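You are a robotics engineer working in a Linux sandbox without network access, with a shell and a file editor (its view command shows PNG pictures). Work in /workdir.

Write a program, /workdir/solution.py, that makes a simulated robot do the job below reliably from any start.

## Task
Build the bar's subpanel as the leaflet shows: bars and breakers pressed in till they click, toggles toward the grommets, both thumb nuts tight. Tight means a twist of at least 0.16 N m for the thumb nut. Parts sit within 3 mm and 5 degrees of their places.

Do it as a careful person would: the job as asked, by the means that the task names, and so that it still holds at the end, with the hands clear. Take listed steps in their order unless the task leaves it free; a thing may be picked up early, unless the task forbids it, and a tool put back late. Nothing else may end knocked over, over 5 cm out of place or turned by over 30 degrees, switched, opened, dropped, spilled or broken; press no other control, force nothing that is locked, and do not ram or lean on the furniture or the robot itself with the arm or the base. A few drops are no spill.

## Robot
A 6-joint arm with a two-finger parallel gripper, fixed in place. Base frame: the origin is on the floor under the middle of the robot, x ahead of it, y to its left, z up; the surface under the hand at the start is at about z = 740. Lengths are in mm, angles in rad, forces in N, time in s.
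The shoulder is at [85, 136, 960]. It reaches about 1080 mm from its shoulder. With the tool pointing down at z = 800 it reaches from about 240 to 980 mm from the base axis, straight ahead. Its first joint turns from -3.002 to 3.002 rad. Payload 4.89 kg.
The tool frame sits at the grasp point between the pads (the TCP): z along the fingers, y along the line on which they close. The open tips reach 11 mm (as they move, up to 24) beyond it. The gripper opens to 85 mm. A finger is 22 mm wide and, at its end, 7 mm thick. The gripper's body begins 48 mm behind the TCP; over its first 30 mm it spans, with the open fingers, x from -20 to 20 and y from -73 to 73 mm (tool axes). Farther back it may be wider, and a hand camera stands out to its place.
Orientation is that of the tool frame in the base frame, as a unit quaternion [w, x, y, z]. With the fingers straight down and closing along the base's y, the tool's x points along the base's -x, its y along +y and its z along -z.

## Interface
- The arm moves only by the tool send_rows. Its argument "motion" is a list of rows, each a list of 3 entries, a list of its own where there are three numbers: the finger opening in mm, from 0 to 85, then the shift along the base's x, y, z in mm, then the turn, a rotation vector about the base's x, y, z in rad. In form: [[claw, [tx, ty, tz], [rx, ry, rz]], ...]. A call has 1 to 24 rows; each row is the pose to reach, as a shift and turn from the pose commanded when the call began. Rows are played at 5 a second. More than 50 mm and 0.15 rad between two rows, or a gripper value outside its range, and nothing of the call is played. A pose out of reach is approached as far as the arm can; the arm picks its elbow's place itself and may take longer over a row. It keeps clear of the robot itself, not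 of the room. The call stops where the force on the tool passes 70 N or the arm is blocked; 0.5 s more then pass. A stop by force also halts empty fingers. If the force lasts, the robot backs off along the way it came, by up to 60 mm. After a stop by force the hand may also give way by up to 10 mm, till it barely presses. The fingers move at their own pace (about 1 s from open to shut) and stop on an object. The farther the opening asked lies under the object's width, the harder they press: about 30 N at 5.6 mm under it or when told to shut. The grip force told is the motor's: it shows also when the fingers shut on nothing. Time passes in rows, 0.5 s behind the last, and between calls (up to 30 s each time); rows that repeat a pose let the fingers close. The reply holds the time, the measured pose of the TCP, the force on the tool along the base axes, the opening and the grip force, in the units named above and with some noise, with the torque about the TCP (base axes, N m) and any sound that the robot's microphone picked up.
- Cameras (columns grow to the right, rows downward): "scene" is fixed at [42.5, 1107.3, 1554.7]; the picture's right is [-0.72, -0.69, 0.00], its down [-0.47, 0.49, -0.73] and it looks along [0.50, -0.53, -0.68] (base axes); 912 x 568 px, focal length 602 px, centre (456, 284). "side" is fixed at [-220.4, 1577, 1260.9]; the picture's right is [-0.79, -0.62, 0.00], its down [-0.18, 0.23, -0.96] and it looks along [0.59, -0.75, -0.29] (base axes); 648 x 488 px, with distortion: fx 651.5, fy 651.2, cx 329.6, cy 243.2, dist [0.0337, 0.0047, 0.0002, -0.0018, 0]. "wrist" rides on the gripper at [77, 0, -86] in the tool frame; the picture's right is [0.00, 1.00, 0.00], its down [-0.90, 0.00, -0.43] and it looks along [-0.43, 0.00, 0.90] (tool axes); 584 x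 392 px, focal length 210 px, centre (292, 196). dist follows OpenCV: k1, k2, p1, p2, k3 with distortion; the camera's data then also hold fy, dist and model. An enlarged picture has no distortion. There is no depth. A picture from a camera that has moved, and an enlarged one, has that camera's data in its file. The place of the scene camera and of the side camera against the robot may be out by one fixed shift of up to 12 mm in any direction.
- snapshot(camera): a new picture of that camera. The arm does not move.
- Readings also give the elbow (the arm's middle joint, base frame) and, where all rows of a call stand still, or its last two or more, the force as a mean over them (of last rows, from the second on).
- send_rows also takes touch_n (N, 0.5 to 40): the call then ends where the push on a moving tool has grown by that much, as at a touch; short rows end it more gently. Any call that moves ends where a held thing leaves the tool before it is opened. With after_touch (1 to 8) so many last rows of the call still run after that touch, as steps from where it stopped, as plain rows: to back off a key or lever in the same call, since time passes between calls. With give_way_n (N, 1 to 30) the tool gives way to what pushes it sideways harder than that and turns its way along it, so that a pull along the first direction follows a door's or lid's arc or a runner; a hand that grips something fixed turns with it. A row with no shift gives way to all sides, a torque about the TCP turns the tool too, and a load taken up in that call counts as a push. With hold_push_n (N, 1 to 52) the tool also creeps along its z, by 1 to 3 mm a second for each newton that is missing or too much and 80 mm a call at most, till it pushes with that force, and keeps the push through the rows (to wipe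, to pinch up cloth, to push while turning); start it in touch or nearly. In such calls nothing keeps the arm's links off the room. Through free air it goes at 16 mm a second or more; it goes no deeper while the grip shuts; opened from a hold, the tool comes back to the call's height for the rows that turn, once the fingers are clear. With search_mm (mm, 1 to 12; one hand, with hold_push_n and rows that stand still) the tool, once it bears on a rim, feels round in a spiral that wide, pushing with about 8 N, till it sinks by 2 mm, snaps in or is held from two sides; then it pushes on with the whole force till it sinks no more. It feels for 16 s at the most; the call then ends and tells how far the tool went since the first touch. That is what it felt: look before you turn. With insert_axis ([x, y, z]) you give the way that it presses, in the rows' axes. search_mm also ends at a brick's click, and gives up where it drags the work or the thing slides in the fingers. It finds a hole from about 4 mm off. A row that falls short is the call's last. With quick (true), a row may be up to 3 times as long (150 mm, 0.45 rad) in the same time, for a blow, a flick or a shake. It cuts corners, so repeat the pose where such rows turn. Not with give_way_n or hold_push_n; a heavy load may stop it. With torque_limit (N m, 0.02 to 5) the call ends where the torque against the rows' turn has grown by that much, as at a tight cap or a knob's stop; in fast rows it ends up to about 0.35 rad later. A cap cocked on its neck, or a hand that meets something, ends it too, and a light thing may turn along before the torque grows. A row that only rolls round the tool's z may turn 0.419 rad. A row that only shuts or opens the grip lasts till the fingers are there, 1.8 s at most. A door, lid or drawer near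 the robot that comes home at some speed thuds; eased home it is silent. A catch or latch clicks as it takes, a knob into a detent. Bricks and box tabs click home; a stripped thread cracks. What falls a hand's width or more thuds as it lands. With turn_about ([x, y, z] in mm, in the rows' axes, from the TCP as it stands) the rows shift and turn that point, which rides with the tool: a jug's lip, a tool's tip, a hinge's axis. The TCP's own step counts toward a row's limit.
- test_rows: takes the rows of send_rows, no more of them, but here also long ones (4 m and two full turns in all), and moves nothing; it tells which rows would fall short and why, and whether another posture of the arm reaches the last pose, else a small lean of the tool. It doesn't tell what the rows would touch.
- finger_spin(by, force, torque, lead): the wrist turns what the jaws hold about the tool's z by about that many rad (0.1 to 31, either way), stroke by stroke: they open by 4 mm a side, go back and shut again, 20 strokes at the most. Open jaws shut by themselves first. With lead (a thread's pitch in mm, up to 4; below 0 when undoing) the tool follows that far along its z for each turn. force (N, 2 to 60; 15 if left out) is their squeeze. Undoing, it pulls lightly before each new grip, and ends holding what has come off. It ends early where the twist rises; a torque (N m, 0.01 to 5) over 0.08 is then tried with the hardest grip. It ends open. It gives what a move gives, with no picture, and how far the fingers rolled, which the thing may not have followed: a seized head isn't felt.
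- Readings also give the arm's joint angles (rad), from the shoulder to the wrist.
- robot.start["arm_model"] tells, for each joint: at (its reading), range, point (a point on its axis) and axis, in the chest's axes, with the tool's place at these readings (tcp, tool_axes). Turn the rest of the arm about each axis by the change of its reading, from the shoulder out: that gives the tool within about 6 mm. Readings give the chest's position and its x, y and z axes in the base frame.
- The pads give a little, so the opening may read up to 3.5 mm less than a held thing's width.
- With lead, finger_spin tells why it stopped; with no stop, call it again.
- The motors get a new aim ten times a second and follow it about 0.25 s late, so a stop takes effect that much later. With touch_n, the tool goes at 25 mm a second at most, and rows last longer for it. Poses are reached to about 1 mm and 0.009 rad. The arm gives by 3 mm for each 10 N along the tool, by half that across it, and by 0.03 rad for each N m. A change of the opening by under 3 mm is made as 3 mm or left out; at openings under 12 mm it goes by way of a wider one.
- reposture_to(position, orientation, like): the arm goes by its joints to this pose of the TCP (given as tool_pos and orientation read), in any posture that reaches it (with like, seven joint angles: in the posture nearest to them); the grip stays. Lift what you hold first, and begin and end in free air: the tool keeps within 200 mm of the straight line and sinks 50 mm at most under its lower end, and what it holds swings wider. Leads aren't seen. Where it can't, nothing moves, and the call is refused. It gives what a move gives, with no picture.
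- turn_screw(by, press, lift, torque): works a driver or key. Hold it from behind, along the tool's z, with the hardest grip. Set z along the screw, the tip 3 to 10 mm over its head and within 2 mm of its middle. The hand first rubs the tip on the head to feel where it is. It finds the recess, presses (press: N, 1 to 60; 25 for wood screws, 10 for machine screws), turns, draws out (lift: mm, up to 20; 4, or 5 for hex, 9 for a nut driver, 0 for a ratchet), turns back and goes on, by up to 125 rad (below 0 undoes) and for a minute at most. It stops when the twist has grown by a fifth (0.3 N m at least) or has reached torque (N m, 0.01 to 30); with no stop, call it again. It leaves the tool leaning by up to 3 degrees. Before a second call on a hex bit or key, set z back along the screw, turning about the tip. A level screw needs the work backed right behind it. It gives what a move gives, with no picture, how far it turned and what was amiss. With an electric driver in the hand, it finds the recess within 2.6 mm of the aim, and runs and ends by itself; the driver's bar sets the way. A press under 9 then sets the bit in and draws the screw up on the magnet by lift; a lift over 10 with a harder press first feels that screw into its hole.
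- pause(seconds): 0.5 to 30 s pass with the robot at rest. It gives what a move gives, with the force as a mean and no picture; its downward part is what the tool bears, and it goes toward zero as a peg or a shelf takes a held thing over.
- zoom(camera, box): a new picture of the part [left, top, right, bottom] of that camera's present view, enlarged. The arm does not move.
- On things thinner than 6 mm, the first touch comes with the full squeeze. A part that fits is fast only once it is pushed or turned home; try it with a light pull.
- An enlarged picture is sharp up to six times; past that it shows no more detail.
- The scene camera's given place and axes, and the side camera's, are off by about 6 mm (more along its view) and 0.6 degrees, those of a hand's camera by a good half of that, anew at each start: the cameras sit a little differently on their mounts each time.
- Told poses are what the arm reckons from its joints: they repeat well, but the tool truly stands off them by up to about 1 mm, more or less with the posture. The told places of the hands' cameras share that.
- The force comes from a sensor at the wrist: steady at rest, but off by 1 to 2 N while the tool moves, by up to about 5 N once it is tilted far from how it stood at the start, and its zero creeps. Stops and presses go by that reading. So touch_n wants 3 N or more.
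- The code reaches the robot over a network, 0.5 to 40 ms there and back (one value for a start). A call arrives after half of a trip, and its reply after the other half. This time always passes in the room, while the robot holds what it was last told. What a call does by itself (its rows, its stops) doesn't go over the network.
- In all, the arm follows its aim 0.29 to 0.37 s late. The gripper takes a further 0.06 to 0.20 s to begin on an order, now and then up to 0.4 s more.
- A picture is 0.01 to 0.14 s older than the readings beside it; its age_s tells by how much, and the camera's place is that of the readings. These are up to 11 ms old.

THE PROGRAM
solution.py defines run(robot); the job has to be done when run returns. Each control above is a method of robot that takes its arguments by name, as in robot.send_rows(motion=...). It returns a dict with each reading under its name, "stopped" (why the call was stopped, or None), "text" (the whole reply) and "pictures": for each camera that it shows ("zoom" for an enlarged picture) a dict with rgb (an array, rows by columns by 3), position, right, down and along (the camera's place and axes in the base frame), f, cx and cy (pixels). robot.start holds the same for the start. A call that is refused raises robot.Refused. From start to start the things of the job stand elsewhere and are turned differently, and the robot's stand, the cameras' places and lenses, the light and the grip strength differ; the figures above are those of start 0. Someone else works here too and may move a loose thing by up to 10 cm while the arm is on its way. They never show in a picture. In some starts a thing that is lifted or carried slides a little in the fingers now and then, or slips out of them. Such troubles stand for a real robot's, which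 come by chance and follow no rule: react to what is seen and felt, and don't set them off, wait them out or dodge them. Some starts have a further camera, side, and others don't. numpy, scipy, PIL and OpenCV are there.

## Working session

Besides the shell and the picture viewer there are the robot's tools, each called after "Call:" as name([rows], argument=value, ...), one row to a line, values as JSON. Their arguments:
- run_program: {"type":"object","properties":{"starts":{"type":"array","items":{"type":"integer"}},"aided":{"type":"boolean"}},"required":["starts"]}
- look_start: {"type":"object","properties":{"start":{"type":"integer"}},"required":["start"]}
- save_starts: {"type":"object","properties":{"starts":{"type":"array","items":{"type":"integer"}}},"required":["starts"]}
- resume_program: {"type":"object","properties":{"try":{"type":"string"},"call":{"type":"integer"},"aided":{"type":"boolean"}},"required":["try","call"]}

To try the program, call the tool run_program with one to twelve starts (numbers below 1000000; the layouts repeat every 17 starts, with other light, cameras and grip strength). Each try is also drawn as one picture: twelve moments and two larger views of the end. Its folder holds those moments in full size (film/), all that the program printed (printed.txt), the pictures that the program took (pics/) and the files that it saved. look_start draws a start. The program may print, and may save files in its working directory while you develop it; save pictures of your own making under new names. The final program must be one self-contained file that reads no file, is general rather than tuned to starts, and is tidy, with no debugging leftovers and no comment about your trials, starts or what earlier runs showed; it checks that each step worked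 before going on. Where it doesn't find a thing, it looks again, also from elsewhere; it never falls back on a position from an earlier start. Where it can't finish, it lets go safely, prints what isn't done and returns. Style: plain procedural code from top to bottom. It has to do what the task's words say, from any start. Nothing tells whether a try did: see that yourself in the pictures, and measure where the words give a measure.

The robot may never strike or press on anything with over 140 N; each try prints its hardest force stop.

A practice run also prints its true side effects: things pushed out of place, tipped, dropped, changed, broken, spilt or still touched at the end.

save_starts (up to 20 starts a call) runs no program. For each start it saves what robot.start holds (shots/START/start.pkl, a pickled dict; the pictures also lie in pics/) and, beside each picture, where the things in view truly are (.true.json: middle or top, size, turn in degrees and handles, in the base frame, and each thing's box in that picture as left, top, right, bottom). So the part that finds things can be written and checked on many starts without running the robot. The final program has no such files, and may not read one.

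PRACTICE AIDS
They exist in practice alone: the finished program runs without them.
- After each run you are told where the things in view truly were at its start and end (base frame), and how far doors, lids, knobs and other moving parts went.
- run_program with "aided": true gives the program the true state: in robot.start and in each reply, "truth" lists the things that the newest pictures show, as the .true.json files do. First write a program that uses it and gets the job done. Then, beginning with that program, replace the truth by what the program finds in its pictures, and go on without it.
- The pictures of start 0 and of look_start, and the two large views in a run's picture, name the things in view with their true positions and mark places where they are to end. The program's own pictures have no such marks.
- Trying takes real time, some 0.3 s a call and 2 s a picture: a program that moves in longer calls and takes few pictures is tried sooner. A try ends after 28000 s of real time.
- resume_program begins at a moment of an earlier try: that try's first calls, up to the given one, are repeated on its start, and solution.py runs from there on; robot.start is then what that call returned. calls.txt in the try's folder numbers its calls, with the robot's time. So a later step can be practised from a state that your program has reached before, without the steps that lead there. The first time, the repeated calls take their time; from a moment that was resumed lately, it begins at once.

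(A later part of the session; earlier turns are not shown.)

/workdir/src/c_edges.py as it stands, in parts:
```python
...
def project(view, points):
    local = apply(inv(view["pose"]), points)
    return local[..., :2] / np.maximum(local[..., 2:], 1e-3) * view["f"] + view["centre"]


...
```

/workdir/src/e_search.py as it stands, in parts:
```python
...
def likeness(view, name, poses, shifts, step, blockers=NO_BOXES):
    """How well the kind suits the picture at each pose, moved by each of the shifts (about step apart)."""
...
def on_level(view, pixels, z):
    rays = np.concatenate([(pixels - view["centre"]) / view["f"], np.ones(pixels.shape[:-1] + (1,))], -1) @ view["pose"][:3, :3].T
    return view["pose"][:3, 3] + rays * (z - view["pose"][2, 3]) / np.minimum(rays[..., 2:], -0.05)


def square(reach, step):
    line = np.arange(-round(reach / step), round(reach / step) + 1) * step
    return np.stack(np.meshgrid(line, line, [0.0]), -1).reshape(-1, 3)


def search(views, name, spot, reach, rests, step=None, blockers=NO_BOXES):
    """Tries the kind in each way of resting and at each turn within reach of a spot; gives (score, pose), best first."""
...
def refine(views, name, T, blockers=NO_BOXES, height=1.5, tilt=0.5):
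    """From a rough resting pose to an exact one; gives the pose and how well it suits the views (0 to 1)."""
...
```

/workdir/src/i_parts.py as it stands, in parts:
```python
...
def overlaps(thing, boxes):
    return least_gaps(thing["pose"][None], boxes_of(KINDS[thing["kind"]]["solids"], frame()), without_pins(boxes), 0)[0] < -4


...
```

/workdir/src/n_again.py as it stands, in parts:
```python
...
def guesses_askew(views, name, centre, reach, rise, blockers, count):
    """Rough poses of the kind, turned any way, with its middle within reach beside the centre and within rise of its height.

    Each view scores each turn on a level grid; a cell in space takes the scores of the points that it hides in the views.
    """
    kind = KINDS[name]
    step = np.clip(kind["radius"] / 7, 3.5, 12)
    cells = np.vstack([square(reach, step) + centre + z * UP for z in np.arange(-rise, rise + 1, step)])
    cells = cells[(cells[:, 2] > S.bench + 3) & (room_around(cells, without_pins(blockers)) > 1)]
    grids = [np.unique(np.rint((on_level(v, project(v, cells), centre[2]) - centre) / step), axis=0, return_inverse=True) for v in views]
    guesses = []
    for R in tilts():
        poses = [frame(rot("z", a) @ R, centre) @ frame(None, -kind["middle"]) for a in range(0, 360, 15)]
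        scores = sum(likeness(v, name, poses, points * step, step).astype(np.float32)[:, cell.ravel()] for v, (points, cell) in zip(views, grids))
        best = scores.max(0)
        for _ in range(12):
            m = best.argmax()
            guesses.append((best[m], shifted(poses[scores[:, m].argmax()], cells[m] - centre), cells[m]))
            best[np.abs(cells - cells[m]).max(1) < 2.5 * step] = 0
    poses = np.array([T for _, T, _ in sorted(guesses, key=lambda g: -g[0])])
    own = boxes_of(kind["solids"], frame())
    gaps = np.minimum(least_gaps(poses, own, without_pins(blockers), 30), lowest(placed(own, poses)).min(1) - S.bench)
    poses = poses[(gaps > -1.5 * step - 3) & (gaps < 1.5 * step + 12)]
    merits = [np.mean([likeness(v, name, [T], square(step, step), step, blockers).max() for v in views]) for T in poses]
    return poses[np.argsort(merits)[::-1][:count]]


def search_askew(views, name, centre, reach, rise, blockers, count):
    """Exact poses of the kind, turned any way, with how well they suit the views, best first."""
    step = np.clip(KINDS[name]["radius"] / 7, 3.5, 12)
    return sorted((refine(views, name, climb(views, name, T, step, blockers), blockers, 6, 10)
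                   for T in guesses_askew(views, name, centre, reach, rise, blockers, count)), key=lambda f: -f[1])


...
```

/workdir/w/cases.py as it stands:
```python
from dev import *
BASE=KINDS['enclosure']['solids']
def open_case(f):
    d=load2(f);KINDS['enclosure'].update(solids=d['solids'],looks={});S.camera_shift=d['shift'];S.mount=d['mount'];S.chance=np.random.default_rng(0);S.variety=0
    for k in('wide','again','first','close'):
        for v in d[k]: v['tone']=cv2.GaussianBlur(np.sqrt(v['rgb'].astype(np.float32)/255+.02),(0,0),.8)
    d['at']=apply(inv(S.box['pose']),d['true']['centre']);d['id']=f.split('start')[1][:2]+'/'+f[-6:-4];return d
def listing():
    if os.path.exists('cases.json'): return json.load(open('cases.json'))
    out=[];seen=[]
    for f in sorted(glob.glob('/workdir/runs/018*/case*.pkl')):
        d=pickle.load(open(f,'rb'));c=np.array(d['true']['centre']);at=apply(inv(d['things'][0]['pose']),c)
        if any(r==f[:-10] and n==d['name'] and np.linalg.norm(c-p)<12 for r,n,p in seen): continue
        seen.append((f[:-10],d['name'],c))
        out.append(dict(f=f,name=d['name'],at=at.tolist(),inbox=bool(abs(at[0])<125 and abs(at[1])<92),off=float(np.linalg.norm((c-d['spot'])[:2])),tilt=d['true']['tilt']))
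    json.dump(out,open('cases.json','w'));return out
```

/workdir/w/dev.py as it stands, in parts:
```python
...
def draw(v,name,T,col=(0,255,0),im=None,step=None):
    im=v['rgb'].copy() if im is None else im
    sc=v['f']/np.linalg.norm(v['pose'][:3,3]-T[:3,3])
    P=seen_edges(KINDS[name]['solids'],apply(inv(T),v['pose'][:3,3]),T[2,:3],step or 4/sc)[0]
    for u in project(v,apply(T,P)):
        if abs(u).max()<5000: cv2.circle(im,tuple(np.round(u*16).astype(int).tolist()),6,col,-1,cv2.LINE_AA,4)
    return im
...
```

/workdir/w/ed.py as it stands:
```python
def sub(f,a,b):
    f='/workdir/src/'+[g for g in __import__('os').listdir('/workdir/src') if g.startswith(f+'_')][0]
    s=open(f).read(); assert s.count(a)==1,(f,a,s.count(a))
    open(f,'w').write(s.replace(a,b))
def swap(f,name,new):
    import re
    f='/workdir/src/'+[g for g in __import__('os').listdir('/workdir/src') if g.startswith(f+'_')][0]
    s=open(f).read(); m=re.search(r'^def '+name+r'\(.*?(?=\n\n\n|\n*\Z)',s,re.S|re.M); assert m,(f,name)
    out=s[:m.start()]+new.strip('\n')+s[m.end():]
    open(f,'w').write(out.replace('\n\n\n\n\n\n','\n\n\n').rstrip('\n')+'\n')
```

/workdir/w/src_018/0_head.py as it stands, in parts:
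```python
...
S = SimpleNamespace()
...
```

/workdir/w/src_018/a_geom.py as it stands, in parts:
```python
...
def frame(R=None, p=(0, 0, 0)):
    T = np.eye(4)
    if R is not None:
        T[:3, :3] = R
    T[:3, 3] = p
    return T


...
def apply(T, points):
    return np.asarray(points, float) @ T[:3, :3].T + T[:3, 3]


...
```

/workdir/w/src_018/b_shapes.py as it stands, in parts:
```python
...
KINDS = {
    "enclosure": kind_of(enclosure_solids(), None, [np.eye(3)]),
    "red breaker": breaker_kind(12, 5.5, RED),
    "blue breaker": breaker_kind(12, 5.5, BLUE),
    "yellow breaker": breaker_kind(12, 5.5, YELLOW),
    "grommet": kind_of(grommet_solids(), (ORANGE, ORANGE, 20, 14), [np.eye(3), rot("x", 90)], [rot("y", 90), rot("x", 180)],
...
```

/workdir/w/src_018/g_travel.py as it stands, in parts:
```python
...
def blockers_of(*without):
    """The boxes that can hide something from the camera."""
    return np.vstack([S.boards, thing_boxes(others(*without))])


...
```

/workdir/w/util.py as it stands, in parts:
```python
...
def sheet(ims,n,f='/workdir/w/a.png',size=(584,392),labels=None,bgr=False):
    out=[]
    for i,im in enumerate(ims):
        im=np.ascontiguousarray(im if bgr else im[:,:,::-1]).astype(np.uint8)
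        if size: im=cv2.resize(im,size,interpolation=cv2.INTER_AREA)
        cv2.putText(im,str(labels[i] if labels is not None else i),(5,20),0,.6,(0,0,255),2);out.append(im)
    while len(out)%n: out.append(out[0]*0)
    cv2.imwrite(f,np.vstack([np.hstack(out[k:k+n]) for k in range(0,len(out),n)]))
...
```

View /workdir/w/a.png

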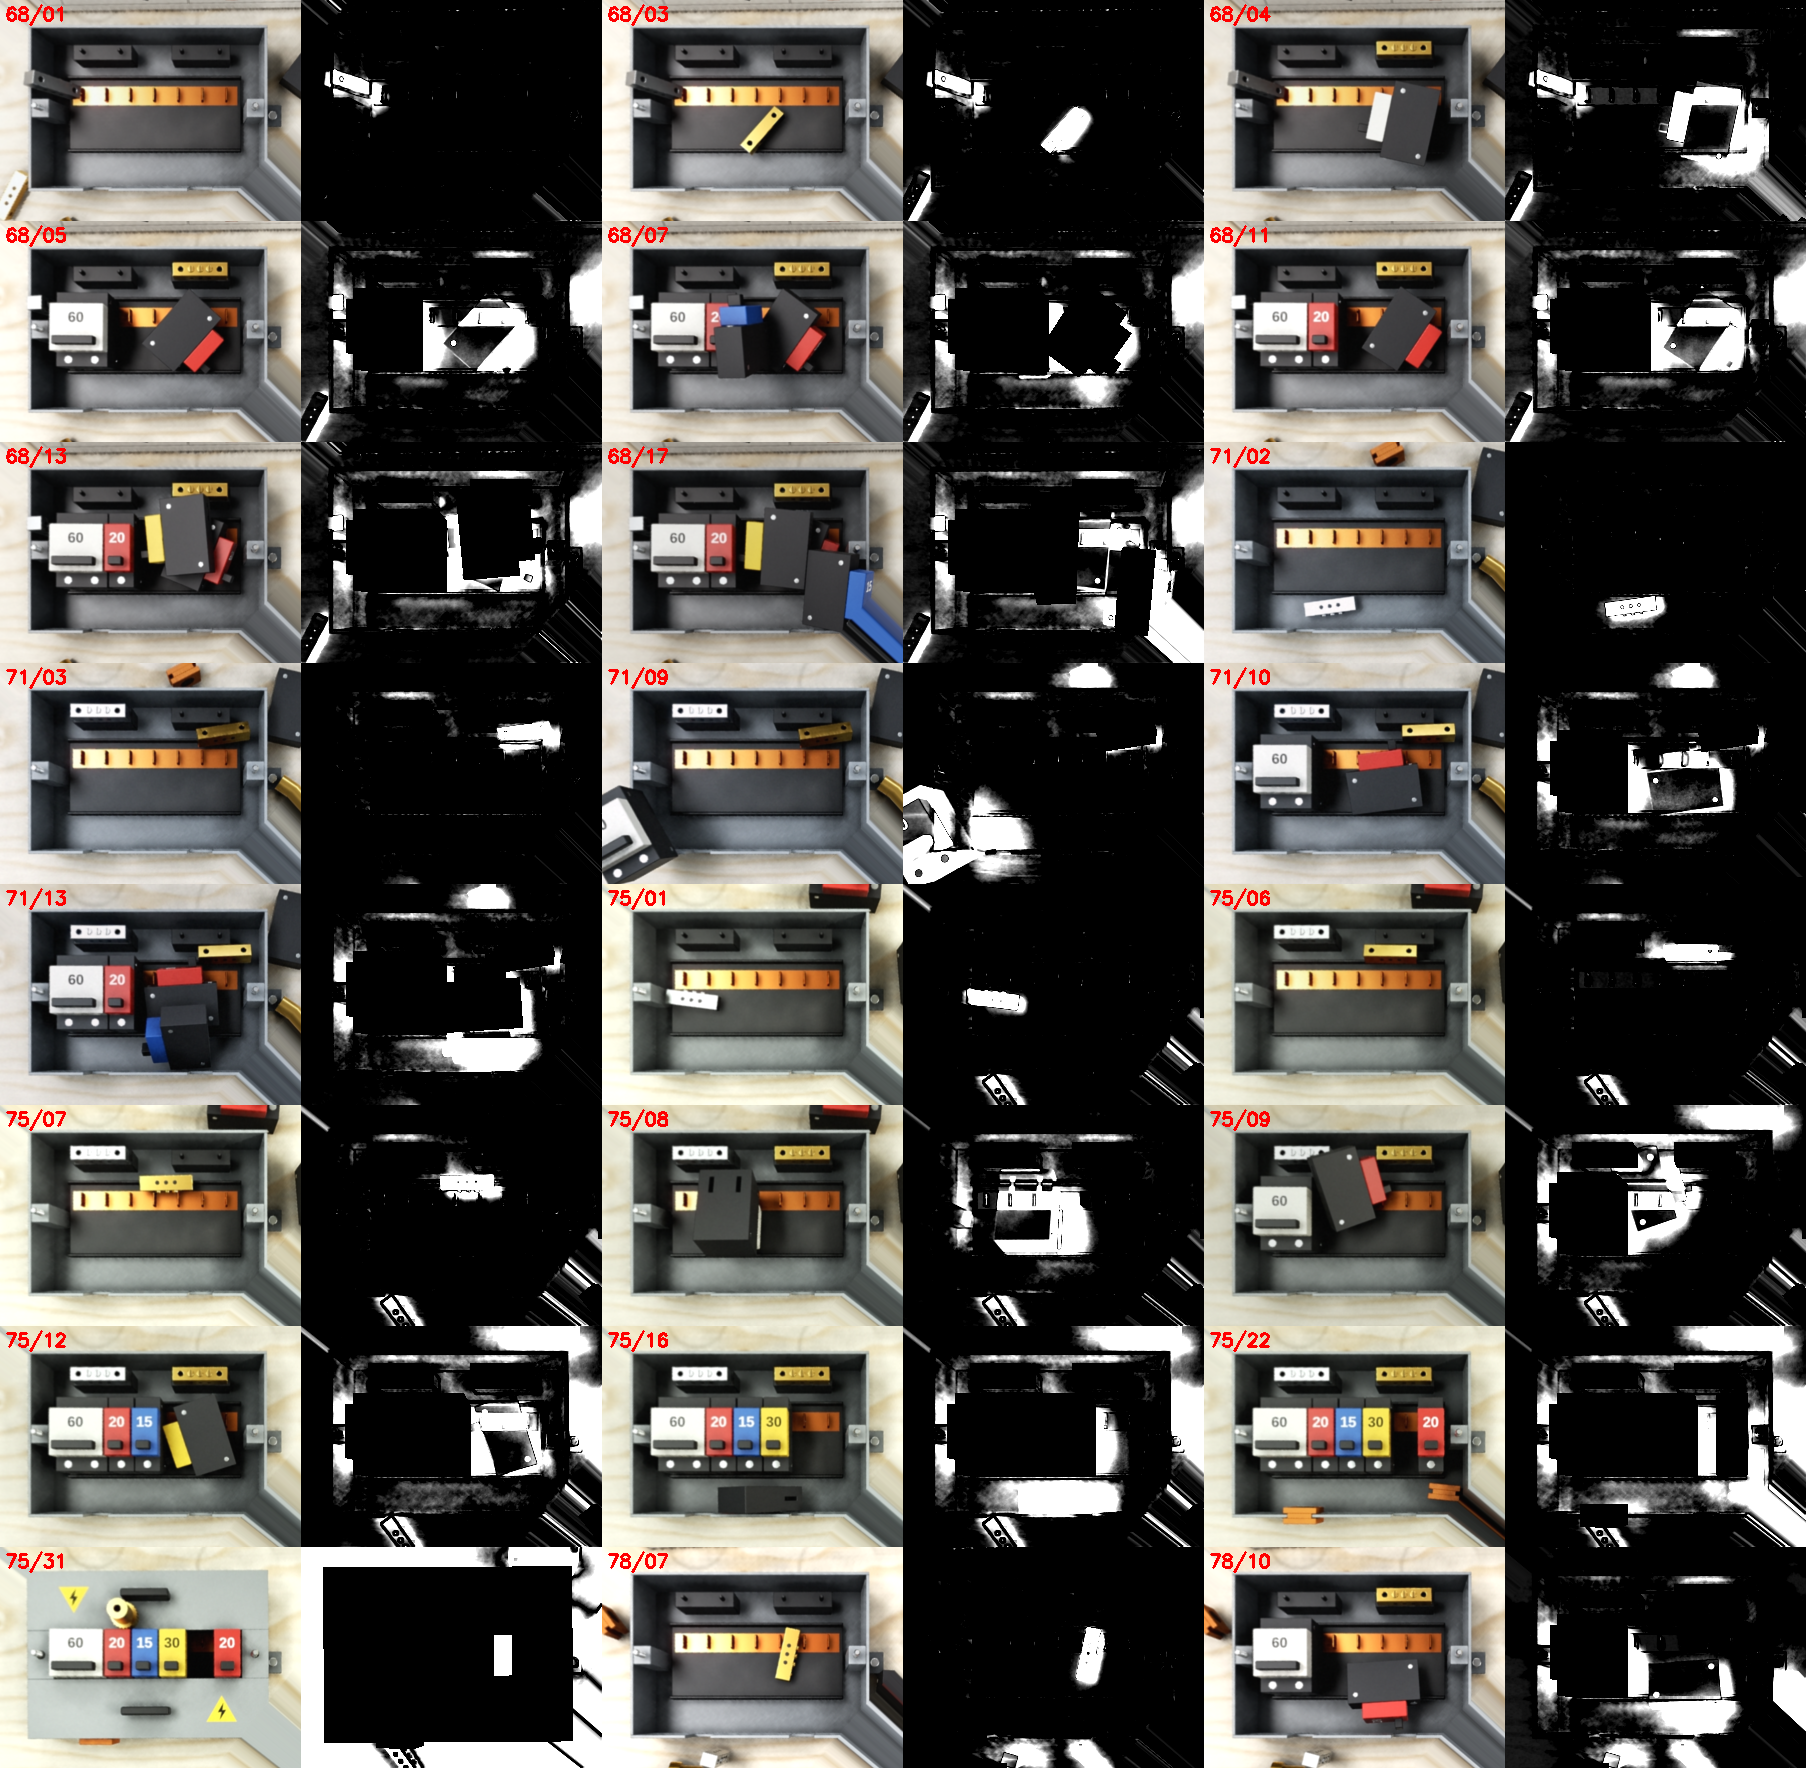

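```bash
cd /workdir/w; cat > t27.py <<'E'
from cases import *
rng=np.random.default_rng(int(sys.argv[1]))
L=[c for c in listing() if c['inbox'] and c['name']!='cover']
for c in L[int(sys.argv[1])::2]:
    d=open_case(c['f']);name=d['name'];kind=KINDS[name];B=blockers_of();t0=time.time()
    v=d['again'][0];t=on_level(v,project(v,np.array(d['true']['centre'])),S.bench+45)
    a=rng.uniform(0,7);t=t+np.array([np.cos(a),np.sin(a),0])*kind['radius']*(.4 if 'breaker' in name else .15)
    F=search_askew(d['close'],name,t,.55*kind['radius']+6,44,B,12)
    F+=[refine(d['close'],name,S.box['pose']@frame(None,d['place']),B,6,10)]
    F=sorted([f for f in F if not overlaps(dict(kind=name,pose=f[0]),B)],key=lambda f:-f[1])
    print(d['id'],name,d['at'].round(),c['tilt'],[(round(float(q),2),int(np.linalg.norm(apply(T,kind['middle'])-d['true']['centre'])),int(np.degrees(np.arccos(T[2,2])))) for T,q in F[:3]],f'{time.time()-t0:.0f}s',flush=True)
E
(OMP_NUM_THREADS=1 timeout 560 python3 t27.py 0 > o0.txt 2>&1 & OMP_NUM_THREADS=1 timeout 560 python3 t27.py 1 > o1.txt 2>&1; wait); sort o0.txt o1.txt
```

```text
68/01 bar [-95.  25.  42.] 121 [(0.28, 58, 0), (0.26, 39, 114), (0.23, 36, 109)] 12s
68/03 bar [  9. -19.  21.] 171 [(0.77, 0, 170), (0.77, 0, 170), (0.77, 0, 168)] 11s
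68/04 main breaker [ 45. -12.  45.] 89 [(0.32, 33, 171), (0.3, 27, 160), (0.29, 26, 147)] 12s
68/05 red breaker [42. -6. 31.] 97 [(0.71, 1, 96), (0.71, 1, 96), (0.71, 1, 96)] 13s
68/07 blue breaker [-1. -7. 75.] 77 [(0.64, 0, 77), (0.38, 55, 150), (0.37, 47, 151)] 12s
68/11 red breaker [56. -3. 31.] 98 [(0.69, 0, 97), (0.69, 0, 97), (0.69, 0, 97)] 13s
68/13 yellow breaker [27. 11. 54.] 102 [(0.35, 75, 151)] 12s
68/17 blue breaker [ 90. -40.  62.] 67 [(0.2, 62, 2)] 11s
71/02 bar [-30. -54.   9.] 90 [(0.76, 0, 93), (0.76, 0, 93), (0.61, 3, 82)] 12s
71/03 bar [73. 42. 27.] 158 [(0.8, 0, 157), (0.8, 0, 157), (0.8, 0, 157)] 11s
71/09 main breaker [-107.  -63.   89.] 0 [(0.76, 0, 0), (0.76, 0, 0), (0.76, 0, 0)] 12s
71/10 red breaker [28. -1. 32.] 76 [(0.71, 0, 77), (0.71, 0, 77), (0.71, 0, 77)] 13s
71/13 blue breaker [ 24. -45.  40.] 90 [(0.66, 0, 90), (0.66, 0, 90), (0.29, 20, 91)] 13s
75/01 bar [-66.  -2.  18.] 90 [(0.75, 0, 90), (0.74, 0, 91), (0.73, 0, 91)] 12s
75/06 bar [35. 43. 27.] 164 [(0.67, 2, 175), (0.67, 2, 175), (0.66, 2, 175)] 12s
75/07 bar [14. 35. 25.] 101 [(0.73, 0, 102), (0.73, 0, 102), (0.73, 0, 102)] 12s
75/08 main breaker [-21.  -5.  42.] 162 [(0.6, 0, 162), (0.57, 0, 161), (0.41, 5, 156)] 13s
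75/09 red breaker [ 1. 30. 43.] 109 [(0.66, 0, 108), (0.66, 0, 108), (0.66, 0, 108)] 14s
75/12 yellow breaker [43. -2. 32.] 94 [(0.64, 0, 94), (0.64, 0, 94), (0.33, 72, 143)] 12s
75/16 red breaker [ -0. -63.  37.] 131 [(0.61, 1, 131), (0.61, 1, 131), (0.47, 3, 126)] 11s
75/22 grommet [ 90. -56.  19.] 0 [(0.74, 1, 0), (0.64, 2, 83), (0.63, 1, 85)] 16s
75/31 thumb nut [-20.  35.  75.] 180 [(0.77, 0, 179), (0.77, 0, 179), (0.76, 0, 179)] 11s
78/07 bar [35.  5. 17.] 90 [(0.72, 1, 91), (0.6, 2, 91), (0.59, 2, 91)] 10s
78/10 red breaker [ 29. -40.  31.] 78 [(0.7, 1, 78), (0.7, 1, 78), (0.7, 1, 78)] 12s
78/12 blue breaker [40. 22. 40.] 64 [(0.45, 64, 162), (0.4, 64, 163), (0.4, 4, 83)] 12s
78/13 red breaker [ 30. -52.  32.] 83 [(0.63, 1, 82), (0.63, 1, 82), (0.33, 64, 144)] 12s
78/24 yellow breaker [ 2. -8. 77.] 48 [(0.67, 0, 49), (0.35, 13, 88), (0.33, 44, 128)] 11s
78/28 blue breaker [20. 34. 63.] 92 [(0.35, 60, 157), (0.3, 12, 149)] 11s
78/31 red breaker [ 83. -46.  61.] 51 [(0.32, 39, 151)] 12s
78/32 grommet [-51. -83.  62.] 63 [(0.79, 0, 63), (0.79, 0, 63), (0.79, 0, 63)] 15s
80/02 bar [-54. -56.  10.] 90 [(0.65, 1, 95), (0.65, 1, 94), (0.65, 1, 94)] 12s
80/03 bar [66. 36. 27.] 105 [(0.73, 0, 102), (0.73, 0, 102), (0.59, 1, 95)] 11s
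80/05 main breaker [-31.  -8.  44.] 77 [(0.28, 39, 165), (0.24, 43, 165), (0.22, 31, 170)] 11s
80/06 red breaker [ 53. -41.  32.] 59 [(0.66, 0, 60), (0.62, 0, 61), (0.54, 1, 64)] 12s
80/07 blue breaker [ 16. -50.  43.] 140 [(0.67, 0, 139), (0.67, 0, 139), (0.67, 0, 139)] 12s
80/08 yellow breaker [ 54. -11.  28.] 98 [(0.68, 0, 97), (0.68, 0, 97), (0.67, 0, 97)] 12s
80/11 red breaker [ 61. -60.  47.] 123 [(0.65, 0, 123), (0.65, 0, 123), (0.65, 0, 123)] 12s
80/14 grommet [ 77. -58.  20.] 90 [(0.7, 0, 89), (0.7, 0, 90), (0.7, 0, 90)] 16s
80/18 thumb nut [-75.  58.  75.] 180 [(0.78, 1, 179), (0.78, 1, 179), (0.78, 1, 179)] 11s
80/20 thumb nut [103.  -0.  81.] 0 [(0.79, 1, 0), (0.78, 1, 0), (0.78, 1, 0)] 11s
81/02 bar [-40.  18.  25.] 118 [(0.75, 1, 115), (0.64, 2, 70), (0.63, 1, 65)] 12s
81/05 bar [-45. -58.  12.] 180 [(0.77, 1, 179), (0.76, 0, 179), (0.75, 1, 177)] 12s
81/06 bar [86. 24. 38.] 138 [(0.73, 1, 138), (0.73, 1, 138), (0.73, 1, 138)] 11s
81/08 main breaker [ 49. -49.  52.] 124 [(0.69, 1, 123), (0.69, 1, 123), (0.68, 1, 123)] 12s
81/09 red breaker [-18.  15.  54.] 17 [(0.36, 60, 155), (0.35, 20, 1), (0.34, 50, 142)] 12s
81/11 blue breaker [110.  36.  90.] 0 [(0.74, 0, 0), (0.73, 0, 0), (0.73, 0, 0)] 12s
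81/13 yellow breaker [ 78. -36.  45.] 169 [(0.67, 1, 169), (0.67, 1, 169), (0.67, 1, 168)] 11s
81/15 blue breaker [ 73. -32.  55.] 78 [(0.58, 1, 78), (0.58, 1, 78), (0.42, 33, 172)] 11s
81/17 thumb nut [70.  7. 87.] 0 [(0.81, 0, 0), (0.8, 0, 0), (0.8, 0, 0)] 9s
84/01 bar [ 31. -65.   9.] 90 [(0.63, 1, 106), (0.41, 10, 179), (0.41, 29, 91)] 12s
84/02 bar [ 35. -13.  17.] 90 [(0.73, 1, 90), (0.68, 1, 91), (0.58, 2, 92)] 11s
84/03 main breaker [-53. -23.  41.] 90 [(0.35, 25, 171)] 11s
84/05 red breaker [ 54. -22.  32.] 93 [(0.65, 0, 93), (0.65, 0, 93), (0.65, 0, 93)] 12s
peak MB 228 cpu 314
peak MB 232 cpu 317
```

```bash
cd /workdir/w; cat > t28.py <<'E'
from cases import *
ims=[];lab=[]
for i in ['68/01','68/04','78/12','80/05','81/09','84/03']:
    f=f'/workdir/runs/018_start{i[:2]}/case{i[3:]}.pkl';d=open_case(f);name=d['name'];kind=KINDS[name];B=blockers_of()
    F=search_askew(d['close'],name,np.array(d['true']['centre']),6,6,B,16)
    T,q=F[0];pickle.dump(T,open(f'true_{i[:2]}_{i[3:]}.pkl','wb'))
    step = np.clip(kind["radius"] / 7, 3.5, 12)
    print(i,name,q,apply(T,kind['middle'])-d['true']['centre'],np.degrees(np.arccos(T[2,2])),d['true']['tilt'],[likeness(v,name,[T],square(step,step),step,B).max().round(2) for v in d['close']],overlaps(dict(kind=name,pose=T),B))
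    ims+=[draw(v,name,T) for v in d['close']];lab+=[i]*3
sheet(ims,3,labels=lab,size=(438,294))
E
OMP_NUM_THREADS=1 python3 t28.py
```

```text
68/01 bar 0.6576719786128044 [-0.55  1.19 -0.01] 121.43635517713496 121 [np.float64(0.33), np.float64(0.59), np.float64(0.29)] False
68/04 main breaker 0.44738001161855223 [ -3.77 -15.49  -9.44] 176.3011355056367 89 [np.float64(0.39), np.float64(0.49), np.float64(0.34)] True
78/12 blue breaker 0.6098253309376004 [ 0.11 -0.9   0.7 ] 64.22103116051831 64 [np.float64(0.4), np.float64(0.42), np.float64(0.38)] False
80/05 main breaker 0.6405721788621316 [-0.83 -0.34 -0.39] 77.93813782438278 77 [np.float64(0.36), np.float64(0.43), np.float64(0.4)] False
81/09 red breaker 0.6338788981774418 [-0.07  0.05 -1.27] 17.188397092553924 17 [np.float64(0.43), np.float64(0.37), np.float64(0.45)] False
84/03 main breaker 0.3302200439246642 [21.47  7.92  9.9 ] 169.62933149821257 90 [np.float64(0.44), np.float64(0.47), np.float64(0.37)] False
peak MB 227 cpu 89
```

View /workdir/w/a.png

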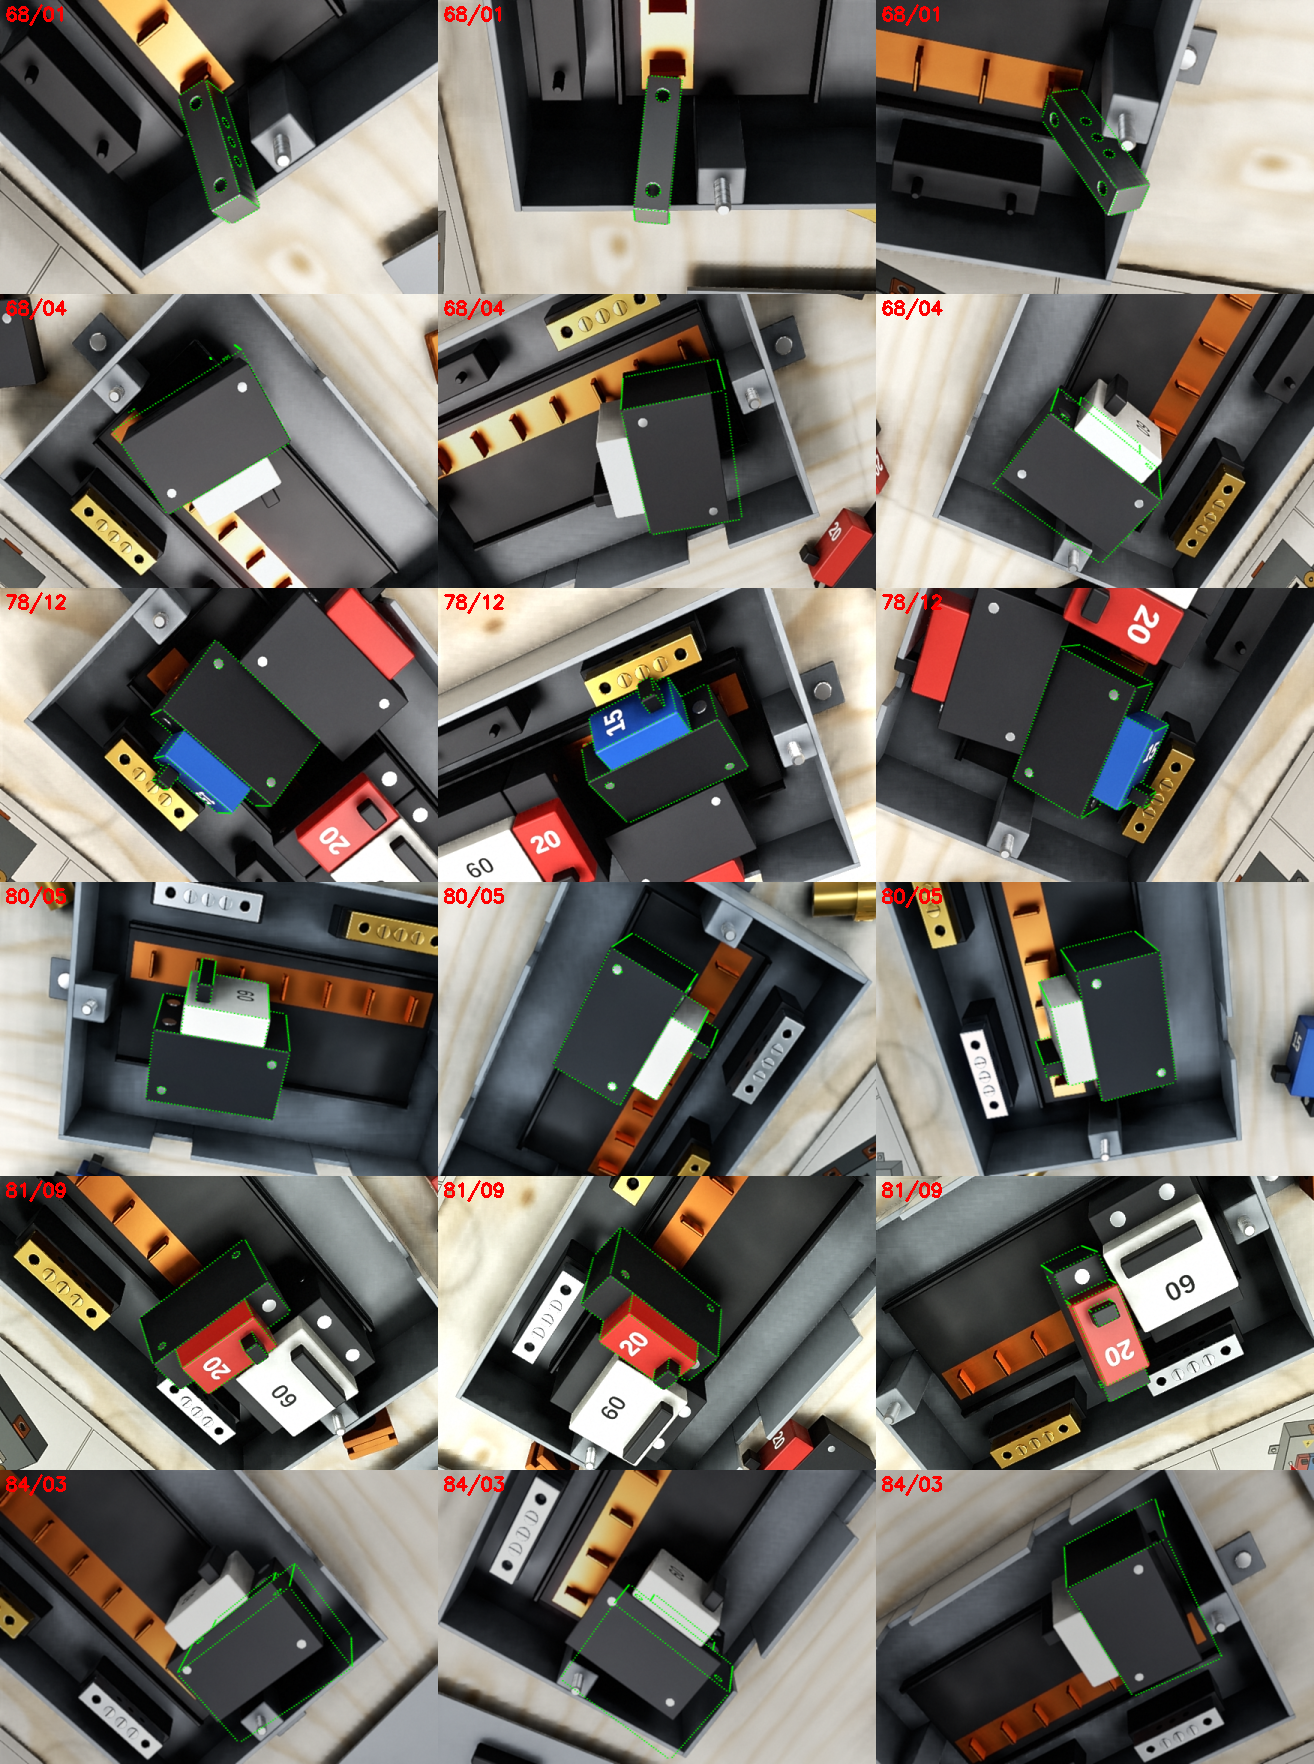

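```bash
cd /workdir/w; cat > e1.py <<'E'
from ed import *
sub('n','''    poses = poses[(gaps > -1.5 * step - 3) & (gaps < 1.5 * step + 12)]
    merits = [np.mean([likeness(v, name, [T], square(step, step), step, blockers).max() for v in views]) for T in poses]
    return poses[np.argsort(merits)[::-1][:count]]
''','''    poses = poses[(gaps > -1.5 * step - 3) & (gaps < 1.5 * step + 12)]
    merits = [np.mean([likeness(v, name, [T], square(step, step), step, blockers).max() for v in views]) for T in poses]
    poses = poses[np.argsort(merits)[::-1]]
    faces = np.hstack([poses[:, 2, :3], -poses[:, 2, :3]]).argmax(1)
    return [T for face in range(6) for T in poses[faces == face][:count]]
''')
E
python3 e1.py; sed -i 's/44,B,12)/44,B,5)/' t27.py
(OMP_NUM_THREADS=1 timeout 570 python3 t27.py 0 > o0.txt 2>&1 & OMP_NUM_THREADS=1 timeout 570 python3 t27.py 1 > o1.txt 2>&1; wait); sort o0.txt o1.txt | python3 -c "
import sys,re
n=0
for l in sys.stdin:
    m=re.search(r'\] (\d+) \[\((0\.\d+), (\d+), (\d+)\)',l)
    n+=1
    if not m or int(m[3])>2 or float(m[2])<.6 or abs(int(m[1])-int(m[4]))>5: print(l.strip())
print(n)"
```

```text
68/01 bar [-95.  25.  42.] 121 [(0.31, 42, 71), (0.31, 25, 157), (0.3, 41, 76)] 25s
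68/13 yellow breaker [27. 11. 54.] 102 [(0.32, 66, 153), (0.32, 54, 143)] 26s
68/17 blue breaker [ 90. -40.  62.] 67 [(0.2, 62, 2)] 25s
75/06 bar [35. 43. 27.] 164 [(0.67, 2, 175), (0.66, 2, 175), (0.66, 2, 175)] 25s
78/12 blue breaker [40. 22. 40.] 64 [(0.45, 64, 162), (0.4, 64, 163), (0.4, 4, 83)] 21s
78/28 blue breaker [20. 34. 63.] 92 [(0.35, 60, 157), (0.3, 12, 149)] 20s
78/31 red breaker [ 83. -46.  61.] 51 [(0.32, 39, 151), (0.31, 3, 96), (0.31, 18, 83)] 21s
81/09 red breaker [-18.  15.  54.] 17 [(0.38, 37, 85), (0.35, 33, 113), (0.35, 20, 1)] 25s
46
```

```bash
cd /workdir/runs; python3 - <<'E'
import glob,re,numpy as np,collections
Q=collections.defaultdict(list);big=[]
for f in sorted(glob.glob('01[678]_start*/log.txt')):
    k=None
    for l in open(f):
        m=re.match(r'\d+s take (\D+) ',l)
        if m: k=m[1]
        m=re.match(r'(\d+)s held (\S+) \((.*)\)',l)
        if m:
            v=np.array(m[3].split(),float);Q[k].append(float(m[2]))
            if float(m[2])<.6 or np.abs(v[:3]).max()>9 or np.abs(v[3:]).max()>12: big.append((f[:-8],m[1],k,m[2],v.round().astype(int).tolist()))
for k,v in Q.items(): print(k,len(v),np.percentile(v,[0,2,10,50,90]).round(2))
for b in big: print(*b)
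E
grep -h "after slip" 01[5678]_start*/log.txt | awk '{print $4,$5}' | tr '\n' ';' | cut -c1-1500
```

```text
bar 137 [0.43 0.54 0.85 0.93 0.98]
main breaker 52 [0.45 0.54 0.8  0.88 0.94]
red breaker 134 [0.63 0.65 0.68 0.86 0.95]
blue breaker 115 [0.62 0.75 0.82 0.89 0.95]
yellow breaker 75 [0.58 0.71 0.83 0.92 0.96]
grommet 80 [0.56 0.79 0.82 0.91 0.96]
cover 18 [0.77 0.78 0.82 0.88 0.92]
thumb nut 70 [0.81 0.87 0.9  0.95 0.98]
016_start57 928 yellow breaker 0.58 [-1, 0, 0, 0, -2, 0]
018_start71 461 bar 0.52 [0, 0, -1, 0, 1, 0]
018_start75 2923 red breaker 0.73 [0, 0, 11, 0, -3, 0]
018_start78 4779 grommet 0.81 [1, 0, -4, 0, -13, 0]
018_start80 1210 main breaker 0.45 [-6, 0, -6, 0, -27, 0]
018_start80 1222 main breaker 0.54 [-3, 0, 6, 0, 5, 0]
018_start80 1231 main breaker 0.68 [-6, 0, 12, 0, 11, 0]
018_start80 3150 red breaker 0.75 [-12, 0, -2, 0, -25, 0]
018_start80 3675 grommet 0.56 [-1, 0, 2, 0, 0, 0]
018_start81 434 bar 0.55 [-2, 0, 1, 0, -3, 0]
018_start81 941 bar 0.43 [1, 1, 0, 0, 2, 0]
018_start81 1537 main breaker 0.55 [5, 2, 8, 1, -2, 0]
018_start84 321 bar 0.52 [-1, -1, 0, 0, -11, 0]
0 21.9;0 25.5;0 17.4;0 32.7;0 31.7;0 27.8;0 22.6;0 24.1;0 22.9;0 24.3;0 33.6;0 27.5;0 27.9;0 27.2;0 25.3;0 27.7;0 28.5;0 26.6;0 20.9;0 21.1;0 20.3;0 20.3;0 20.7;0 20.9;0 21;0 21;0 14.4;0 18.8;54.7 0;54.7 0;54.7 0;54.7 0;54.7 0.2;54.7 0;54.7 0;54.7 0.1;54.7 0.1;26.9 0;26.9 0.1;26.9 0.1;26.9 0;26.9 0.1;26.9 0;26.9 0;26.9 0.1;26.9 0;26.9 0;26.9 0.1;26.9 0;26.9 0;26.9 0;26.9 0.1;26.9 0;26.9 0.1;26.9 0;17.9 0;17.9 0;17.9 0.1;17.9 0.1;17.9 0;17.9 0.1;17.9 0;17.9 0.1;17.9 0;17.9 0;17.9 0.1;17.9 0.1;17.9 0;17.9 0.1;17.9 0;17.9 0;17.9 0.1;17.9 0;17.9 0;17.9 0;17.9 0;17.9 0.1;17.9 0;17.9 0;17.9 0.2;17.9 0.1;17.9 0.1;17.9 0.2;17.9 0;17.9 0.1;17.9 0.1;0 26.6;0 31.5;0 34;0 30.3;0 31.9;0 33.5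;0 30.9;0 32.5;0 26;0 31.6;0 34.2;0 33.7;0 34.4;0 33.3;0 33.8;0 29.3;0 33.4;0 29.6;0 33.8;0 33.7;0 33.8;0 22.7;0 22;0 23.7;0 22.1;0 23.2;0 23;0 20.4;0 17.6;0 23;0 21.4;0 23.5;0 23.7;0 23.4;0 23.1;0 23.3;0 23.7;0 28.1;0 25.9;0 27.6;0 24.6;0 28;0 27.3;0 28.6;0 26.6;0 28.2;0 26.2;0 28;0 28.1;0 27.9;0 28.2;0 28.5;0 24.7;0 25;0 24.8;0 25.2;0 25.1;0 24;0 24.9;0 25;0 24.8;0 18.6;0 24.8;0 22.3;0 25.2;0 22.6;0 22.9;0 25;0 23.3;0 25.2;0 23.5;0 22.6;0 17.9;0 23.7;0 21.9;53.9 0.1;53.9 0.1;53.9 0.1;53.9 0;53.9 0;83.1 0;83.1 0.1;83.1 0.1;83.1 0;83.1 0;83.1 0.1;83.1 0;83.1 0.1;83.1 0.1;83.1 0;83.1 0;83.1 0.1;83.1 0.2;83.1 0;83.1 0.1;83.1 0.1;83.1 0.1;83.1 0.1;83.1 0.1;83.1 0.1;83.1 0.2;83.1 0;83.1 0;83.1 0;83.1 0;83.1 0.1;83.1 0.2;27.6 0.1;27.6 0;27.6 0;27.6 0;27.6 0;27.6 0.1;27.6 0;27.6 0;27.6 0.1;27.6 0.1;27.6 0;27
```

```bash
cd /workdir/runs; grep -l "after slip 54.7" 01*/log.txt; f=$(grep -l "after slip 54.7" 01*/log.txt | head -1); grep -B7 -A4 -m1 "after slip 54.7" $f | cut -c1-220; grep -B5 -A2 -m1 "after slip 26.9" 018*/log.txt | cut -c1-220
```

```text
018_start71/log.txt
5277s TROUBLE the arm did not get where it was sent (279.1 -345.1 856.7) (346.22 -168.76 116.21) gap 24.4 None
5278s TROUBLE the arm did not get where it was sent (279.1 -345.1 856.7) (346.22 -168.76 116.21) gap 24.4 None
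5279s TROUBLE the arm did not get where it was sent (279.1 -345.1 856.7) (346.22 -168.76 116.21) gap 24.4 None
5280s TROUBLE the arm did not get where it was sent (279.1 -345.1 856.7) (346.22 -168.76 116.21) gap 24.4 None
5281s TROUBLE the arm did not get where it was sent (279.1 -345.1 856.7) (346.22 -168.76 116.21) gap 24.4 None
5281s FAILED blue breaker the arm did not get where it was sent
5289s TROUBLE the blue breaker slipped out of the fingers (279.1 -345.1 856.7) (346.22 -168.76 116.21) gap 54.7 None
5290s after slip 54.7 0 (1.55 3.3 0.27)
5291s TROUBLE the blue breaker slipped out of the fingers (279.1 -345.1 856.7) (346.22 -168.76 116.21) gap 54.7 None
5293s after slip 54.7 0 (1.53 3.29 0.29)
5294s TROUBLE the blue breaker slipped out of the fingers (279.1 -345.1 856.7) (346.22 -168.76 116.21) gap 54.7 None
5295s after slip 54.7 0 (1.52 3.32 0.27)
018_start71/log.txt-5303s after slip 54.7 0 (1.46 3.27 0.23)
018_start71/log.txt-5305s after slip 54.7 0 (1.46 3.28 0.2)
018_start71/log.txt-5308s after slip 54.7 0.1 (1.46 3.25 0.22)
018_start71/log.txt-5310s after slip 54.7 0.1 (1.48 3.24 0.19)
018_start71/log.txt-5317s TROUBLE the blue breaker slipped out of the fingers (431.7 -382.7 857.3) (193.49 -131.72 116.8) gap 26.9 None
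018_start71/log.txt:5318s after slip 26.9 0 (0.49 2.02 1.78)
018_start71/log.txt-5320s TROUBLE the blue breaker slipped out of the fingers (414.9 -386.1 882.1) (210.27 -128.26 141.6) gap 26.9 None
018_start71/log.txt-5321s after slip 26.9 0.1 (1.26 2.12 0.98)
```

```bash
cd /workdir/runs; grep -B6 -A3 -m1 "did not get where" 018_start71/log.txt | cut -c1-250;  grep -h "did not get where" 01*/log.txt | cut -c1-130 | awk '{k=$10 $11 $12} !(k in s){s[k]=1; print}' | head -20; grep -h "NOT ARR" 01*/log.txt | cut -c1-420 | head -5; grep -n -E "^ *[0-9]+.*52[67][0-9]\." 018_start71/calls.txt | head -8 | cut -c1-250
```

```text
5202s take blue breaker 71.7 0.85 (-0.6 -0.1 0 0 0 0.4) lean 56.86 narrow
5212s shut 72 25.5 (1.32 2.72 1.21)
5219s held 0.87 (-0.1 -0.1 -0.3 -0.2 -1 0.1)
5226s down True 0.12 (0.2 -2.7 0.9) 72
5264s take blue breaker 24 0.81 (-1 1.2 0.1 0 -0 0.1) lean 62.65 narrow
5272s shut 24.4 25.7 (2.05 3.14 1.78)
5276s TROUBLE the arm did not get where it was sent (279.1 -345.1 856.6) (346.22 -168.76 116.11) gap 24.4 None
5277s TROUBLE the arm did not get where it was sent (279.1 -345.1 856.7) (346.22 -168.76 116.21) gap 24.4 None
5278s TROUBLE the arm did not get where it was sent (279.1 -345.1 856.7) (346.22 -168.76 116.21) gap 24.4 None
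5279s TROUBLE the arm did not get where it was sent (279.1 -345.1 856.7) (346.22 -168.76 116.21) gap 24.4 None
896s TROUBLE the arm did not get where it was sent (90.2 -374.1 1082.5) (635.13 -136.86 342.46) None
1033s TROUBLE the arm did not get where it was sent (90 -374 1083.2) (635.33 -136.96 343.16) None
5276s TROUBLE the arm did not get where it was sent (279.1 -345.1 856.6) (346.22 -168.76 116.11) gap 24.4 None
5281s FAILED blue breaker the arm did not get where it was sent
520s NOT ARRIVED the arm did not get where it was sent (751.65 -431.38 1045.42) (583.7 -392.7 830.7) (-0.72 0.83 0.63 1.47 1.57 -0
1210s TROUBLE the arm did not get where it was sent (354.5 -630.3 837.6) (270.52 14.07 96.69) gap 71.9 None
1211s TROUBLE the arm did not get where it was sent (354.6 -630.3 837.6) (270.42 14.07 96.69) gap 71.9 None
520s NOT ARRIVED the arm did not get where it was sent (751.65 -431.38 1045.42) (583.7 -392.7 830.7) (-0.72 0.83 0.63 1.47 1.57 -0.17) (-0.53 0.83 0 1.77 2.93 2.62 -1.95) obot's body; short by 43.0 mm and 0.0 rad)|joints allow a turn about the tool's z of: [2.618, -1.047]|chest position: [-0.1, 0.1, 960.0]|chest axes: [[1.0, 0.0, 0.0], [0.0, 1.0, 0.0], [0.0, 0.0, 1.0]]
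520s NOT ARRIVED the arm did not get where it was sent (751.65 -431.38 1045.42) (583.7 -392.7 830.7) (-0.72 0.83 0.63 1.47 1.57 -0.17) (-0.53 0.83 0 1.77 2.93 2.62 -1.95) obot's body; short by 43.0 mm and 0.0 rad)|joints allow a turn about the tool's z of: [2.618, -1.047]|chest position: [-0.1, 0.1, 960.0]|chest axes: [[1.0, 0.0, 0.0], [0.0, 1.0, 0.0], [0.0, 0.0, 1.0]]
521s NOT ARRIVED the arm did not get where it was sent (751.65 -431.38 1045.42) (583.7 -392.7 830.7) (-0.72 0.83 0.63 1.47 1.57 -0.17) (-0.53 0.83 0 1.77 2.93 2.62 -1.95) obot's body; short by 43.0 mm and 0.0 rad)|joints allow a turn about the tool's z of: [2.618, -1.047]|chest position: [-0.1, 0.1, 960.0]|chest axes: [[1.0, 0.0, 0.0], [0.0, 1.0, 0.0], [0.0, 0.0, 1.0]]
522s NOT ARRIVED the arm did not get where it was sent (699.39 -398.78 1036.98) (583.7 -392.7 830.7) (-0.75 0.5 1.28 2 1.53 -0.19) (-0.53 0.83 0 1.77 2.93 2.62 -1.95) obot's body; short by 41.0 mm and 0.0 rad)|joints allow a turn about the tool's z of: [2.618, -1.047]|chest position: [-0.1, 0.1, 960.0]|chest axes: [[1.0, 0.0, 0.0], [0.0, 1.0, 0.0], [0.0, 0.0, 1.0]]
523s NOT ARRIVED the arm did not get where it was sent (699.39 -398.78 1036.98) (583.7 -392.7 830.7) (-0.75 0.5 1.28 2 1.53 -0.19) (-0.53 0.83 0 1.77 2.93 2.62 -1.95) obot's body; short by 41.0 mm and 0.0 rad)|joints allow a turn about the tool's z of: [2.618, -1.047]|chest position: [-0.1, 0.1, 960.0]|chest axes: [[1.0, 0.0, 0.0], [0.0, 1.0, 0.0], [0.0, 0.0, 1.0]]
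1787:1787 5264.5 s send_rows
1788:1788 5264.6 s zoom
1789:1789 5265.8 s send_rows
1790:1790 5268.1 s send_rows
1791:1791 5269.0 s send_rows
1792:1792 5269.9 s send_rows
1793:1793 5270.8 s send_rows
1794:1794 5272.2 s send_rows
```

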